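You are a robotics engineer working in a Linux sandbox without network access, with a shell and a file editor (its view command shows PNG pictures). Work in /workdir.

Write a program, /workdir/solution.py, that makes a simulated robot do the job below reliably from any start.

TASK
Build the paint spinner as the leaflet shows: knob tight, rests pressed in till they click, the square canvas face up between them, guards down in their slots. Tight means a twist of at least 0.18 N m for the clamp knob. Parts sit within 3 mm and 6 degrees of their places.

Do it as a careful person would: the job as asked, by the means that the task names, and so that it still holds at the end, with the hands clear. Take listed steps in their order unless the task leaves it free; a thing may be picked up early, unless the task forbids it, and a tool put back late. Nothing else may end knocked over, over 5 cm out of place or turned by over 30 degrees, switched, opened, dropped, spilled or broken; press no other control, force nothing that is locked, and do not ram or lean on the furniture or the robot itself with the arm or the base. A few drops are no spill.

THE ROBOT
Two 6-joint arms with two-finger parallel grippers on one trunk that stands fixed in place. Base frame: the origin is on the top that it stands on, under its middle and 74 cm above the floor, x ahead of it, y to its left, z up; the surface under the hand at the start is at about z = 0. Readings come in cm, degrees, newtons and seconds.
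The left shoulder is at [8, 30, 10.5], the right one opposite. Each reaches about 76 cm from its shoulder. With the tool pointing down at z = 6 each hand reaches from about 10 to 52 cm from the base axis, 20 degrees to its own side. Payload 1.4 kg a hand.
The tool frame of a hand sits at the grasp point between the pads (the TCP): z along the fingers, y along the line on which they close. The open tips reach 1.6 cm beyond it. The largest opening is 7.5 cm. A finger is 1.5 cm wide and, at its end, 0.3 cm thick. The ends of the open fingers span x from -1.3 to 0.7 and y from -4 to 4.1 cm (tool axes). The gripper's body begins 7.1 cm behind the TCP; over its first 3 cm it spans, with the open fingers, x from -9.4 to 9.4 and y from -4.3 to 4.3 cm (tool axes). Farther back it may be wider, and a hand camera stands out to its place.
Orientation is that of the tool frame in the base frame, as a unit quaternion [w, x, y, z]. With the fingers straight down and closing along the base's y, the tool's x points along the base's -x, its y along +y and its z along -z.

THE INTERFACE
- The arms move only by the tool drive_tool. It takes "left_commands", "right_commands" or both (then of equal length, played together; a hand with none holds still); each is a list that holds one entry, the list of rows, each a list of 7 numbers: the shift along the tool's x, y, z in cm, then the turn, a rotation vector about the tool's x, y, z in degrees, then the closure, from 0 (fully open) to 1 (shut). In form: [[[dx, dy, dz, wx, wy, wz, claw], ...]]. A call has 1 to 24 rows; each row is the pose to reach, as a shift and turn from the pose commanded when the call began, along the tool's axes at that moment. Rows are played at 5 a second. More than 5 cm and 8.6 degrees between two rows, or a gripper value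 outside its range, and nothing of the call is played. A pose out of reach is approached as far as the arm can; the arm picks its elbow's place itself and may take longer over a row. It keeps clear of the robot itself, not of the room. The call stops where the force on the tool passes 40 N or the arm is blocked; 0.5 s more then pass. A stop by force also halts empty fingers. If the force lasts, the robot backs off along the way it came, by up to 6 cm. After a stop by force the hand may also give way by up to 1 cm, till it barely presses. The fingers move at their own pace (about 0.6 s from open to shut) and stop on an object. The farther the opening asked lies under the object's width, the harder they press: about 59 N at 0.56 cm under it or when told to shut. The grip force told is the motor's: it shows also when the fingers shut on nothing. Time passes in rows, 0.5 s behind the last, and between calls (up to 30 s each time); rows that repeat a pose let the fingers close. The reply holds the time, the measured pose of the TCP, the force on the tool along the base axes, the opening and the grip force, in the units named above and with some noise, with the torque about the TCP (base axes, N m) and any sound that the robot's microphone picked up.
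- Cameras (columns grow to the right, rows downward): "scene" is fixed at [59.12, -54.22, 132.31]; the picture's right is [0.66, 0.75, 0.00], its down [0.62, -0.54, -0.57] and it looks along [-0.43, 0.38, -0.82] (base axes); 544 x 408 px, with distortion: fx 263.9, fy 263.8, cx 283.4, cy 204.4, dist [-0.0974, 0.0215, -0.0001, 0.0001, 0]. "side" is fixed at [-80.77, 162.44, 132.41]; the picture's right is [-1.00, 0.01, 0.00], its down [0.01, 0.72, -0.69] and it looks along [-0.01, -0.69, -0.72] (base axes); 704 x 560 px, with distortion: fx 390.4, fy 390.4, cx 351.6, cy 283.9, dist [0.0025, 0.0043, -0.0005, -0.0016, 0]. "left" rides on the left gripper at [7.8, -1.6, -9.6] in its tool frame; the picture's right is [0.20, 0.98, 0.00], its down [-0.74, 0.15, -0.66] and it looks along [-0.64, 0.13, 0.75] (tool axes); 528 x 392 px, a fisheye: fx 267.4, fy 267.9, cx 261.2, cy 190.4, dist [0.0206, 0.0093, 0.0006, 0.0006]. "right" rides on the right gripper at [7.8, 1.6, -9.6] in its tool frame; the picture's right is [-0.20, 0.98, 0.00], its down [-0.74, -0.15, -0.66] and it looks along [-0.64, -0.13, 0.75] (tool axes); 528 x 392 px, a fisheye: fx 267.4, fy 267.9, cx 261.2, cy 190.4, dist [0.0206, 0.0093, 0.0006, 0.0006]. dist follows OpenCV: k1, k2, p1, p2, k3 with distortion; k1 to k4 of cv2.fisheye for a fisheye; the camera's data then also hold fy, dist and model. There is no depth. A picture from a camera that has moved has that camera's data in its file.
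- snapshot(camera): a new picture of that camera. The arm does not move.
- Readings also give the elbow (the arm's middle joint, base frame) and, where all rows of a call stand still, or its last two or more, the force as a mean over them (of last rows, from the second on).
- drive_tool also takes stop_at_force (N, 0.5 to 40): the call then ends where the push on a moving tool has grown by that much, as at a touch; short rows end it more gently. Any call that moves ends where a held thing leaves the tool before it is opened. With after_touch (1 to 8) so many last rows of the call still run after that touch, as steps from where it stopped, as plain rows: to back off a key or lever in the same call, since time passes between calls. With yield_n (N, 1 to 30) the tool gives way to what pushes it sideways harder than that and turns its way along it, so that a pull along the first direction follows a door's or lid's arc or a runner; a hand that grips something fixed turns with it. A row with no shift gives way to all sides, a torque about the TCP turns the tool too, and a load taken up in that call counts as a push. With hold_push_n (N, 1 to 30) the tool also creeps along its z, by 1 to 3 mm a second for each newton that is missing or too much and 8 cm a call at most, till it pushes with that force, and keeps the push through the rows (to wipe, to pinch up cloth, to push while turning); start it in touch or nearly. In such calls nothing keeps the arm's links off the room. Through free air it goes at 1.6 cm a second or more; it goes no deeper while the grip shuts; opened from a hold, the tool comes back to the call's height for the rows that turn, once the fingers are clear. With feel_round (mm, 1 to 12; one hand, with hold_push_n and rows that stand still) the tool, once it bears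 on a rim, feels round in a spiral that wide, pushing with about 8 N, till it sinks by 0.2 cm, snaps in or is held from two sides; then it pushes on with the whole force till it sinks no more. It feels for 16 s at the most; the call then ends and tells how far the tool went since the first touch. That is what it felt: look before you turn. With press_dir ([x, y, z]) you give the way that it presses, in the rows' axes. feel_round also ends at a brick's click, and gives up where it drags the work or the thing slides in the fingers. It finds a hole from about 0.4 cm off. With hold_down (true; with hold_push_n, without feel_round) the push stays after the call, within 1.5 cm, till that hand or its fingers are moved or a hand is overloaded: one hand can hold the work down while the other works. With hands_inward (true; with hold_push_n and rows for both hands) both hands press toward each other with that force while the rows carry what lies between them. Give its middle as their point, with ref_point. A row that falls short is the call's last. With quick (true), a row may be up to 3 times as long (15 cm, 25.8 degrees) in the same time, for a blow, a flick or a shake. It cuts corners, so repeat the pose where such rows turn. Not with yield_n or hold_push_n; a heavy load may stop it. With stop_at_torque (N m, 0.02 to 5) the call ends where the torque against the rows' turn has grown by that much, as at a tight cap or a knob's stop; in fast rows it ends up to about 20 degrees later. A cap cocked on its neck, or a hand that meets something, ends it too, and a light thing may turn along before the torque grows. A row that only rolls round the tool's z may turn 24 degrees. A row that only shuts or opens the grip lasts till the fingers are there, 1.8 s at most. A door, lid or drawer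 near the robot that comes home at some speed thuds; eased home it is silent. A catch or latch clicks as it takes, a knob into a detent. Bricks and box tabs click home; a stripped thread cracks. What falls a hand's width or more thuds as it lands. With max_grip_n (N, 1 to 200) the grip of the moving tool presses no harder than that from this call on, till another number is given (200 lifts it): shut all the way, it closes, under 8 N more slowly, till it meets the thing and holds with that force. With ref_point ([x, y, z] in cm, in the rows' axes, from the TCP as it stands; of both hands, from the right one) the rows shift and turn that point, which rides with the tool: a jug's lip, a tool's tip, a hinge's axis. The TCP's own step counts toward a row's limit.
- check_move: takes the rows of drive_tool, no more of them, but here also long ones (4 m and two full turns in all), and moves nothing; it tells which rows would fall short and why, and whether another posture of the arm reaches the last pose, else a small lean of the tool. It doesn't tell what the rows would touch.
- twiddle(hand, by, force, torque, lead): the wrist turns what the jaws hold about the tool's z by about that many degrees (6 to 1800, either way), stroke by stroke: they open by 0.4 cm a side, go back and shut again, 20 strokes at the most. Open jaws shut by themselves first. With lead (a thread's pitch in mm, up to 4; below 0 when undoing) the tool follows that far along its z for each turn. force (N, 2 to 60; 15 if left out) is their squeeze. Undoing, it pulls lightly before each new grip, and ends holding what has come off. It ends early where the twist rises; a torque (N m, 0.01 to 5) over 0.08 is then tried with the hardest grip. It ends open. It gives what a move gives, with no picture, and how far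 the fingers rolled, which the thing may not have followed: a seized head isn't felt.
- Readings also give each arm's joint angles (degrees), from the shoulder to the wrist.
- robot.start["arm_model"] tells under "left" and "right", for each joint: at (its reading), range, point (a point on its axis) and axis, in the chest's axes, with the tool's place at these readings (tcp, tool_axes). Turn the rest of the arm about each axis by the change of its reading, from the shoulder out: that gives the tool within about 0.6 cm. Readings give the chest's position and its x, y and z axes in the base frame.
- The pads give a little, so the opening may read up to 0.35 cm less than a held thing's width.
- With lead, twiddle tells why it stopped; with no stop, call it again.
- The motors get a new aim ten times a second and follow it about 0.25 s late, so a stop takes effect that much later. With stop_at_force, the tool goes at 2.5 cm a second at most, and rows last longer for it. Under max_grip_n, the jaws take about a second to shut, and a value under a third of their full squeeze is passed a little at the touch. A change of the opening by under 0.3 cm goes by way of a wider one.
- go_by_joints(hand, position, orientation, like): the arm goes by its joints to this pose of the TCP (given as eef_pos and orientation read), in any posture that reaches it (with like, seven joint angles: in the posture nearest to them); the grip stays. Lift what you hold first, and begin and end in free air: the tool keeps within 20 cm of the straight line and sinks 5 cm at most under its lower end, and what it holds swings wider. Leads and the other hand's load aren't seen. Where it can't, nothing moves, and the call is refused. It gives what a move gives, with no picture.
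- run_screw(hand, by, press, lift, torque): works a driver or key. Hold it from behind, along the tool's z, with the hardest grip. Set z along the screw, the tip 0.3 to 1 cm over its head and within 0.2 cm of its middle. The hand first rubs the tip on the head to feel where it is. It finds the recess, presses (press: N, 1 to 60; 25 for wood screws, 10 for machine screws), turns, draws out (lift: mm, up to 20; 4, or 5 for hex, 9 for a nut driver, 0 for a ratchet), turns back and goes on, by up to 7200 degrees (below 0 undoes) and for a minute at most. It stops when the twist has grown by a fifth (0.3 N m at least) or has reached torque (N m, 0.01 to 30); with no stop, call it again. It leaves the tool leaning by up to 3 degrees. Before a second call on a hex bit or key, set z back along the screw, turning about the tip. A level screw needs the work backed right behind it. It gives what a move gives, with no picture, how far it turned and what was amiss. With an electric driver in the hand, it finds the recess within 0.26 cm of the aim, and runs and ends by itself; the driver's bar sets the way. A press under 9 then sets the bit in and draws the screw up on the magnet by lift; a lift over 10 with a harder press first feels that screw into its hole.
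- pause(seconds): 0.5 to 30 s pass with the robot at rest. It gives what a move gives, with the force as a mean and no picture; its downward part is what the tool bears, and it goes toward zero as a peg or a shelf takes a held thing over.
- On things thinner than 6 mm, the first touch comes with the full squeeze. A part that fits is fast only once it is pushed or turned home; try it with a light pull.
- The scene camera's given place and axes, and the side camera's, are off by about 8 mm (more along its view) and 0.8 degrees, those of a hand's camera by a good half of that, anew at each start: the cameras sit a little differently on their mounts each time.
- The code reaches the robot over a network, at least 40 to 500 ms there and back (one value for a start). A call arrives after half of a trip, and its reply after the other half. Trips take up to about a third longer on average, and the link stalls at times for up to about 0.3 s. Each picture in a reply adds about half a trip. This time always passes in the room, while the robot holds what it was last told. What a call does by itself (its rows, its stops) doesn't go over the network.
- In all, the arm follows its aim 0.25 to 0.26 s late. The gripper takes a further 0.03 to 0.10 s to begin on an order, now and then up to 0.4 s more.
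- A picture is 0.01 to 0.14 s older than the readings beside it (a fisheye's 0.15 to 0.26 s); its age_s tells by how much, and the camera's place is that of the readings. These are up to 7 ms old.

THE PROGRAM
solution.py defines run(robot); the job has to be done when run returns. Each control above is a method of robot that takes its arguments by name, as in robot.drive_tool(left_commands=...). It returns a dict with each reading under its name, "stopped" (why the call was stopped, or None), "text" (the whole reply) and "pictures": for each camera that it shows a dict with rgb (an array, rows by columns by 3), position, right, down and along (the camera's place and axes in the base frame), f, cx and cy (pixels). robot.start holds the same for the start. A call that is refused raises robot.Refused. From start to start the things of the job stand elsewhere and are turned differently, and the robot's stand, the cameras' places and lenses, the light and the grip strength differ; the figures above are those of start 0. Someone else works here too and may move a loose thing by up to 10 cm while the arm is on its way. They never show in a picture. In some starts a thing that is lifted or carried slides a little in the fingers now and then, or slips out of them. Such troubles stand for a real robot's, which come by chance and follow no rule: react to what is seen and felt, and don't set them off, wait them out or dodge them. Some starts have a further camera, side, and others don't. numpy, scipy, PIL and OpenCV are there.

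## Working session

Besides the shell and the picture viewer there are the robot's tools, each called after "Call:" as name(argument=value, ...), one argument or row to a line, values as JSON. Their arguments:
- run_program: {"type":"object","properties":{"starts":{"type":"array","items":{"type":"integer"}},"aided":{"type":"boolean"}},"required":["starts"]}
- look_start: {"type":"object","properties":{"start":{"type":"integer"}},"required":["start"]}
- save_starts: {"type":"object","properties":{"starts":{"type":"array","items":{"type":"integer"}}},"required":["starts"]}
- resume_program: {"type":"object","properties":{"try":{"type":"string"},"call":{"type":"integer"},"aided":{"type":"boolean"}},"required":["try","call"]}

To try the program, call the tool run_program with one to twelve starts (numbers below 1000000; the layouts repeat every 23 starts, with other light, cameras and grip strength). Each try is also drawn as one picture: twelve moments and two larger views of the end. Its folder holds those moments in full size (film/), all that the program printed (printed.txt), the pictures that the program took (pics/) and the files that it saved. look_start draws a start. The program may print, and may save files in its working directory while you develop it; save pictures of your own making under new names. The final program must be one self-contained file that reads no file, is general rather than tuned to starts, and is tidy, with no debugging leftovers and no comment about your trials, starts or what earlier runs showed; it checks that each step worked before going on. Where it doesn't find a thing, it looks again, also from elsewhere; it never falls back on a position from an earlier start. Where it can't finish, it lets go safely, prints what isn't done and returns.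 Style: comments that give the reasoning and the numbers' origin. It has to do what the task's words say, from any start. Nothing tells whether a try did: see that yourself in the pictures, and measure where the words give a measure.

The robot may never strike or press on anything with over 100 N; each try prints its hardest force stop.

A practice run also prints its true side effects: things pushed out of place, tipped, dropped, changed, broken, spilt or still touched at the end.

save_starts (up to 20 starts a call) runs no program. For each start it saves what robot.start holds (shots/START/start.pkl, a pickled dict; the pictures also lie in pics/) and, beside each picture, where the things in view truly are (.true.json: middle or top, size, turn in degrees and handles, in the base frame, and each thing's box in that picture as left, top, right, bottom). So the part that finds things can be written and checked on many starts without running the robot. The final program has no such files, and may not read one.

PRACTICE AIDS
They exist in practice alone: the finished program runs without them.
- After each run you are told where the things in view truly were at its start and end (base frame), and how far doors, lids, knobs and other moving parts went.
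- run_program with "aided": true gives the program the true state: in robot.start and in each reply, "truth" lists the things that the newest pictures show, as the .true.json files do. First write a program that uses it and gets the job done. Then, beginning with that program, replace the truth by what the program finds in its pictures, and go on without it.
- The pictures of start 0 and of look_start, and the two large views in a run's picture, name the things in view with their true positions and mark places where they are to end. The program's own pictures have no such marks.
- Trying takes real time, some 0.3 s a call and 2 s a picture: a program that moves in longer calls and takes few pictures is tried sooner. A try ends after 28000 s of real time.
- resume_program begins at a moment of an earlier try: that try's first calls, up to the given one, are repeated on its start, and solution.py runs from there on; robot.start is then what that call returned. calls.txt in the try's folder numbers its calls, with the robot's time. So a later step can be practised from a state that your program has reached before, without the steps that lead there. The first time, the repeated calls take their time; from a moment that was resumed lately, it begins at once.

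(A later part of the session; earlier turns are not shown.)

```bash
cd /workdir && wc dev/src/*.py && cat dev/src/70_build.py
```

```text
   233   1228   8695 dev/src/10_geom.py
   377   2505  20774 dev/src/20_arm.py
   276   1840  14643 dev/src/30_view.py
   290   2341  16973 dev/src/40_parts.py
   417   2671  23001 dev/src/50_bench.py
   467   3306  26718 dev/src/60_hands.py
   539   3349  29556 dev/src/70_build.py
  2599  17240 140360 total

# ---------------------------------------------------------------- building

class Builder(Hands):
    """The leaflet's steps."""

    def steps(self):
        bearing, spacer = BEARING.size[2], SPACER.size[2]
        on_pin = [("lower bearing", BEARING, SEAT_Z), ("spacer", SPACER, SEAT_Z + bearing),
                  ("upper bearing", BEARING, SEAT_Z + bearing + spacer), ("hub", HUB, HUB_Z)]
        return ([(name, functools.partial(self.plan_round, kind, z, PIN_TOP), self.insert) for name, kind, z in on_pin]
                + [("black arm", self.plan_black_arm, self.insert), ("orange arm", self.plan_orange_arm, self.insert),
                   # The knob slips 6 mm over the stud before its thread takes.
                   ("knob", functools.partial(self.plan_round, KNOB, STUD_TOP - 0.6, STUD_TOP), self.screw_on)]
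                + [(f"rest {n}", self.plan_rest, self.press_in) for n in (1, 2, 3, 4)]
                + [("canvas", self.plan_canvas, self.lay_canvas)]
                + [(f"guard {n}", self.plan_guard, self.slot_in) for n in (1, 2, 3, 4)])

    def install(self, plan, finish):
        """One step: takes a part, puts it in and looks whether it sits right. After a mishap it begins anew."""
        troubles, before = ["it does not stay in its place"], len(self.built(*KINDS))
        for _ in range(10):
            hold = None
            try:
                hold = plan()
                note('==', hold.thing.name, hold.arm.hand, hold.cost, hold.taking[:3, 2], hold.taking[:3, 3], hold.opening, hold.seat and rel(self, hold.goal))
                self.reach_for(hold)
                if not (hold.seat and hold.seat.is_final):
                    # The pictures at hand would go on showing the part where it was.
                    self.views = []
                if not hold.seat:
                    self.drag(hold)
                    continue
                self.take(hold)
                self.carry(hold)
                (finish if hold.seat.is_final else self.set_down)(hold)
                self.let_go(hold)
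                self.free_helper()
                if hold.seat.is_final:
                    self.confirm(hold)
            except MISHAPS as trouble:
                note('TROUBLE', repr(trouble), '' if isinstance(trouble, Trouble) else _tb.format_exc())
                self.recover(hold, trouble)
                troubles.append(str(trouble))
                if not hold and troubles.count(str(trouble)) > 2:
                    break
            if len(self.built(*KINDS)) > before:
                return
        raise Trouble(troubles[-1])

    def recover(self, hold, trouble):
        """Empties the hands, draws them back, and looks at what has become of the part."""
        self.free_helper()
        if not hold:
            return
        arm, is_lost = hold.arm, isinstance(trouble, Lost)
        if len(arm.load) and not is_lost:
            try:
                self.put_back(hold)
            except Trouble:
                is_lost = True
                with contextlib.suppress(Trouble):
                    self.check_grip(hold)
                    arm.straight(shift(-hold.pose[2, 3] * UP) @ arm.tool(arm.aim), 0.5, 1, stop_at_force=8)
        arm.load, last_held = NO_LOAD, arm.tool()[:3, 3]
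        with contextlib.suppress(Trouble):
            arm.grip(min(hold.opening, arm.width + 1))
            arm.retreat(3.5)
            arm.retreat(0, 5)
        hold.thing.is_sure &= isinstance(trouble, OutOfReach)
        if is_lost:
            self.put(hold.thing, None)
            self.look_again(np.array([hold.source[:3, 3], last_held]))
        # A part may slip from a good grasp too, so that counts only half against it.
        for thing in self.things:
            if thing.kind is hold.kind and norm(thing.pose[:3, 3] - hold.source[:3, 3]) < 1:
                thing.bad_grasps = hold.thing.bad_grasps + [hold.source @ hold.taking] * (1 if is_lost else 2)

    def confirm(self, hold):
        """A part counts as built in when the cameras find it in its place. If they don't at once, they look
        from elsewhere, and at last all round."""
        thing = hold.thing
        thing.is_built_in = True
        views = self.look_at_base(hold.arm)
        for _ in range(3):
            self.sight_cross(views, self.arms)
            home = thing.pose
            pose, score = self.fit_built(thing, home, views, self.arms)
            note('confirm', thing.name, score, rel(self, pose), tell(thing.kind))
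< truncated lines 157-317 >
....block_cross(arm.other, sweep)
            tools = shift(-min(PITCH * turned / 360, 0.8) * UP) @ (stroke if turned else first)
            if turned:
                self.regrip_knob(arm, tools)
            rows = arm.joints_for(shift(-0.8 * UP) @ tools)
            turned += 5 * (len(tools) - 1)
            if is_down:
                # Friction puts the torque reading out by 0.1 N m, and part of the twist is lost under
                # the knob, so it is taken to 0.4 N m for the 0.18 that are asked.
                for row in rows[1:]:
                    arm.follow([row], 1, 0)
                    note(' twist', sense(arm), tell(KNOB, BLACK_ARM, HUB))
                    if abs(arm.torque[2]) > 0.4:
                        return arm.ease()
            else:
                # Near the end the strokes are slower, so that the stop does not come too late.
                stride = 3 if turned < 1900 else 2
                is_down = arm.follow(np.vstack([rows[1::stride], rows[-1]]), 0, 0, stop_at_torque=0.15, quick=True)
            note(' turned', turned, arm.tool()[2, 3], sense(arm), tell(KNOB, BLACK_ARM, HUB))
        raise Trouble("the knob does not come tight")

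    def regrip_knob(self, arm, tools):
        """Takes the push off, opens, rolls back along a stroke and shuts again."""
        if arm.reply["stopped"]:
            arm.grip(4.4)
            arm.retreat(2.5)
        else:
            arm.follow([arm.joints_for(shift(0.8 * UP) @ arm.tool(arm.aim))] * 3, 0, [0, 0, 4.4])
        back = arm.joints_for(tools[::-1])
        back = back[np.abs(back[:, 5] - arm.aim[5]).argmin():]
        rows = np.vstack([back[1::3], back[-1], back[-1], back[-1]])
        arm.follow(rows, 0, np.r_[np.full(len(rows) - 1, 4.4), 0], quick=True, max_grip_n=30)

    def turn_cross(self, angle):
        """Turns the finished cross by its knob."""
        if not angle:
            return
        holdings = (symmetries(KNOB)[:, None] @ side_grasps(KNOB, range(-12, 37, 6))[1]).reshape(-1, 1, 4, 4)
        arc = turn(2, np.linspace(0, angle, int(abs(angle) / 7) + 3))
        back = shift(-3 * UP)

        def knob():
            return upright([*self.built(ORANGE_ARM)[0].pose[:2, 3], KNOB_Z])

        costs = []
        for arm in self.arms:
            start, end = knob() @ holdings, knob() @ arc[-1] @ holdings
            costs.append(self.strain(arm, np.hstack([start, start @ back]), 4.8)
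                         + self.strain(arm, np.hstack([knob() @ arc[::4] @ holdings, end, end @ back]), 4.8,
                                       ("black", "orange", "rest")))
        i, j = np.unravel_index(np.argmin(costs), np.shape(costs))
        if np.isinf(costs[i][j]):
            if abs(angle) < 30:
                raise Trouble("no hand can turn the cross")
            return self.turn_cross(angle / 2) or self.turn_cross(angle / 2)
        arm = self.arms[i]
        self.grip_cross(arm, lambda: knob() @ holdings[j, 0], 15)
        arm.follow(arm.paced(arm.joints_for(knob() @ arc @ holdings[j, 0]), 2), 1)
        self.spin(angle)
        self.free_helper()

    def grip_cross(self, arm, tool, force):
        """Grips the cross at the pose that the function `tool` gives, after a last look at how it stands."""
        arm.travel(arm.joints_for(tool() @ shift(-3 * UP)), 4.8, 3, [arm.joints_for(tool())])
        planned = tool()
        self.sight_cross(self.look_at_base(arm), self.arms)
        if norm((tool() - planned)[:3, 3]) > 1.5:
            raise Trouble("the cross does not stand as it did")
        arm.is_busy = True
        arm.straight(tool(), 0.7, 2)
        arm.settle(tool(), UP)
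        if not 2.2 < arm.grip(0, force) < 3.4:
            raise Trouble(f"the fingers shut to {arm.width} cm on the cross")
        note('cross gripped', arm.hand, sense(arm), tell(ORANGE_ARM))

    # The rests

    def has_rest(self, pose):
        return any(norm(rest.pose[:3, 3] - pose[:3, 3]) < 2 for rest in self.built(REST))

    def steadying(self, number):
        """Tool poses that grip the cross at its hole of this number: by the rest there, or by the arm's end."""
        hole = self.holes()[number][2]
        sides = upright((0.1 if self.has_rest(hole) else -1.4) * UP, [[0], [180]])
        return (hole @ sides @ side_grasps(REST, range(-36, 49, 6))[1]).reshape(-1, 4, 4)

    def plan_rest(self):
        """The cross spins at a touch, and the hub tips by 15 degrees on its bearings if one end is pushed down.
        So the cross is turned till one hand can hold the end opposite a free hole for the other."""
        rest, options, tried = self.find(REST), [], []
        for angle in range(-180, 180, 15):
            self.spin(angle)
            for helper, (number, (_, _, hole)) in itertools.product(self.arms, enumerate(self.holes())):
                away = hole[:3, 0] @ unit(hole[:3, 3] - helper.foot)
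                if away > 0.2 and not self.has_rest(hole):
                    tools = self.steadying(number ^ 1)[:, None]
                    costs = self.strain(helper, tools @ shift(np.outer([0, -1.5, -3], UP)), 4.8) + 3 * tools[:, 0, 2, 2]
                    cost = costs.min() - 2 * away + bool(angle) + abs(angle) / 200 + norm(rest.middle - helper.other.foot) / 8
                    options.append((cost, angle, number, costs.argmin(), helper))
            self.spin(-angle)
        for cost, angle, number, grasp, helper in sorted(options, key=lambda option: option[0]):
            if cost + 0.5 >= min([np.inf] + [option[0] for option in tried]):
                break
            self.spin(angle)
            present, helper.q, helper.is_busy = helper.q, helper.joints_for(self.steadying(number ^ 1)[grasp]), True
            hold = self.plan_hold(rest, self.rest_seat(number), [helper.other])
            helper.q, helper.is_busy = present, False
            self.spin(-angle)
            if hold:
                tried.append((cost + hold.cost, angle, number, grasp, hold))
        if not tried:
            raise Trouble("no hand can bring a rest to the cross")
        cost, angle, number, grasp, hold = min(tried, key=lambda option: option[0])
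        note('steady', len(tried), cost, angle, number, grasp)
        self.turn_cross(angle)
        self.grip_cross(hold.arm.other, lambda: self.steadying(number ^ 1)[grasp], 50)
        return self.plan_hold(rest, hold.seat, [hold.arm]) or hold

    def rest_seat(self, number):
        carrier, end, _ = self.holes()[number]
        return Seat(self, carrier, turn(2, end) @ shift([HOLE_AT, 0, KNOB_Z]) @ symmetries(REST), -MOUTH[REST])

    def bear_down(self, force, has_sunk=False):
        """Both hands push straight down with this force, at the same time."""
        rows = {}
        for arm in self.arms:
            arm.aim = arm.q if has_sunk else arm.aim
            goal = arm.aim + FRICTION * arm.last_way + arm.pushing(-force * UP)
            rows.update(arm.rows(np.linspace(arm.command, goal, 5)[[1, 2, 3, 4, 4, 4]], [0] * 6))
        self.right.drive(**rows)
        note('bear', force, *[(sense(arm), (arm.tool() - arm.tool(arm.aim))[:3, 3]) for arm in self.arms], tell(ORANGE_ARM, REST))

    def sight_peg(self, hold):
        """One camera cannot tell how far from it the rest is, except while the peg stands on the arm:
        then it is where its line of sight meets the arm's top. Returns the level way of that line."""
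        carrier, view = hold.seat.carrier, hold.arm.look()
        self.sight_held(hold, [view])
        seen, score = self.fit_built(carrier, carrier.pose, [view], [hold.arm, hold.solid])
        eye, peg, middle = place(inverse(seen), np.array([view.eye, place(hold.pose, hold.mouth), place(hold.pose, REST.middle)]))
        peg += (middle - eye) * (carrier.kind.size[2] - peg[2]) / (middle - eye)[2]
        error = place(carrier.pose, peg) - place(hold.pose, hold.mouth)
        note('peg', score, peg, error, tell(carrier.kind, REST))
        if score > 0.3 and norm(error) < 1.5:
            hold.in_tool = inverse(hold.arm.tool()) @ shift(error) @ hold.pose
        return unit((hold.pose[:3, 3] - view.eye) * [1, 1, 0])

    def press_in(self, hold):
        """Feels the peg into its hole and presses till it clicks, while the other hand balances the cross.
        Feeling makes up for 2.5 mm. If the peg misses again and again, it is aimed short or long."""
        arm = hold.arm
        self.hover(hold)
        arm.heard_click = False
        for aside in (0, 0, 0.3, -0.3, 0, 0.45, -0.45, 0, 0):
            self.slide(hold, hold.seat.depth - 0.1)
            self.bear_down(7)
            is_in = arm.heard_click or self.feel(hold, 8) or arm.reply["stopped"]
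            for force in (11, 17, 23) if is_in else ():
                self.bear_down(force, True)
                if arm.heard_click:
                    return self.bear_down(0, True)
            self.check_grip(hold)
            self.bear_down(5)
            ahead = self.sight_peg(hold)
            self.bear_down(0)
            arm.straight(shift(UP) @ arm.tool(arm.aim), 0.5, 2)
            arm.accept_position()
            hold.in_tool = inverse(arm.tool()) @ shift(aside * ahead) @ hold.pose
            self.bring(hold, hold.seat.depth + 0.55)
        raise Trouble("the rest does not click")

    # Canvas and guards

    def plan_canvas(self):
        """The canvas is held by an edge with a nearly level hand, so the cross is turned to suit that hand."""
        canvas, options = self.find(CANVAS), []
        seat = Seat(self, self.built(ORANGE_ARM)[0], shift(CANVAS_Z * UP) @ symmetries(CANVAS), 1.2)
        for angle in range(-40, 50, 10):
            self.spin(angle)
            hold = self.plan_hold(canvas, seat)
            options.append((hold.cost + 0.3 * bool(angle) if hold else np.inf, angle))
            self.spin(-angle)
        note('canvas', options)
        self.turn_cross(min(options)[1])
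        hold = self.plan_hold(canvas, seat)
        if not hold:
            raise Trouble("no hand can take the canvas")
        return hold

    def lay_canvas(self, hold):
        """The far edge goes down between the pins first. Then the hand sinks as it opens, and the canvas lies flat."""
        arm = hold.arm
        self.hover(hold)
        self.slide(hold, -0.15)
        raised = place(hold.pose, hold.holding[:3, 3])[2] - hold.holding[2, 3] - CANVAS_Z
        arm.grip(hold.width + 0.5)
        arm.straight(shift(-max(raised, 0.05) * UP) @ arm.tool(arm.aim), 0.25, 1)

    def plan_guard(self):
        """The wrists' stops leave few ways into the far slots, and guards in the stand or in other slots bar some.
        So the whole series of moves is searched, best first. A guard may go on from one slot to another,
        by another grip or the other hand."""
        self.find(GUARD)
        guards = [thing for thing in self.things if thing.kind is GUARD]
        slots = turn(2, [0, 90, 180, 270]) @ upright([SLOT_AT, 0, TRAY_Z], 90)
        places = np.array([*self.base @ slots, *(guard.pose for guard in guards)])
        start = tuple(int(np.argmax(norm((places - guard.pose)[:, :3, 3]) < 1.5)) for guard in guards)

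        def arrange(state):
            for guard, number in zip(guards, state):
                guard.is_built_in = number < 4
                self.put(guard, places[number])

        queue, seen, first = [(0, start, None)], set(), None
        while queue:
            cost, state, first = heapq.heappop(queue)
            if max(state) < 4:
                break
            if frozenset(state) not in seen:
                seen.add(frozenset(state))
                arrange(state)
                for i, slot in itertools.product(range(len(guards)), set(range(4)) - set(state)):
                    then = state[:i] + (slot,) + state[i + 1:]
                    seat = Seat(self, None, slots[slot] @ symmetries(GUARD), POST_TOP - TRAY_Z)
                    hold = frozenset(then) not in seen and self.plan_hold(guards[i], seat)
                    if hold:
                        heapq.heappush(queue, (cost + hold.cost + (3 if state[i] < 4 else -5), then, first or hold))
        arrange(start)
        note('guards', start, state, len(seen))
        if not first:
            raise Trouble("no hand can bring a guard to a free slot")
        return first

    @staticmethod
    def has_followed(hold, slack):
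        """Whether both lower corners of a guard have gone down with the command. If one has not, the guard
        is circled on it, by 9 mm along and 6 mm across. The wrist takes up half of that, at under 3 N, which leaves
        the base standing."""
        arm, corners = hold.arm, place(hold.in_tool, GUARD_CORNERS)
        tool, radii = arm.tool(arm.aim), np.r_[np.linspace(0.3, 0.9, 17), 0.4, 0]

        def lag():
            note(' lag', place(arm.tool() - tool, corners)[:, 2], sense(arm), tell(GUARD))
            return place(arm.tool() - tool, corners)[:, 2].max()

        if lag() > slack:
            circles = place(turn(2, 45 * np.arange(len(radii))), [1, 0, 0]) * np.outer(radii, [1, 0.65, 0]) @ hold.goal[:3, :3].T
            arm.follow(arm.joints_for(shift(circles) @ tool), 1)
        return lag() < slack

    def slot_in(self, hold):
        """Lowers a guard by stages. If one end bore on its post, a long push would not end by force:
        the wrist would give way and the guard would swing down between the posts."""
        arm, depth = hold.arm, hold.seat.depth
        for attempt in range(6):
            self.hover(hold, 0.55)
            for deep in (0.6, 1.4, 3, depth - 0.2):
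                if deep < 2:
                    self.slide(hold, depth - deep)
                else:
                    self.aim(hold)
                    corners = place(inverse(hold.goal) @ hold.pose, GUARD_CORNERS)
                    if tilt(hold.pose) > 3.5 or np.abs(corners[:, 1]).max() > 0.75:
                        break
                    arm.straight(hold.tool_at(depth - deep), 0.5, 2)
                if not self.has_followed(hold, 0.25 + 0.1 * deep):
                    break
            else:
                return self.set_down(hold)
            arm.straight(shift((deep + 2) * UP) @ arm.tool(arm.aim), 0.7, 2)
            arm.accept_position()
            self.post_watcher(hold, attempt % 2)
        raise Trouble("the guard does not go into its slots")


def run(robot):
    builder = Builder(robot)
    steps = builder.steps()
    try:
        builder.survey()
        while steps:
            builder.install(*steps[0][1:])
            checkpoint('done ' + steps[0][0], builder)
            steps.pop(0)
    except (*MISHAPS, robot.Refused) as trouble:
        print(f"Stopped: {trouble}. Not done: {', '.join(name for name, *_ in steps)}.")
    for arm in sorted(builder.arms, key=lambda arm: -arm.tool()[2, 3]):
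        try:
            arm.park()
        except (Trouble, robot.Refused) as trouble:
            print(f"The {arm.hand} arm is not parked: {trouble}.")
```

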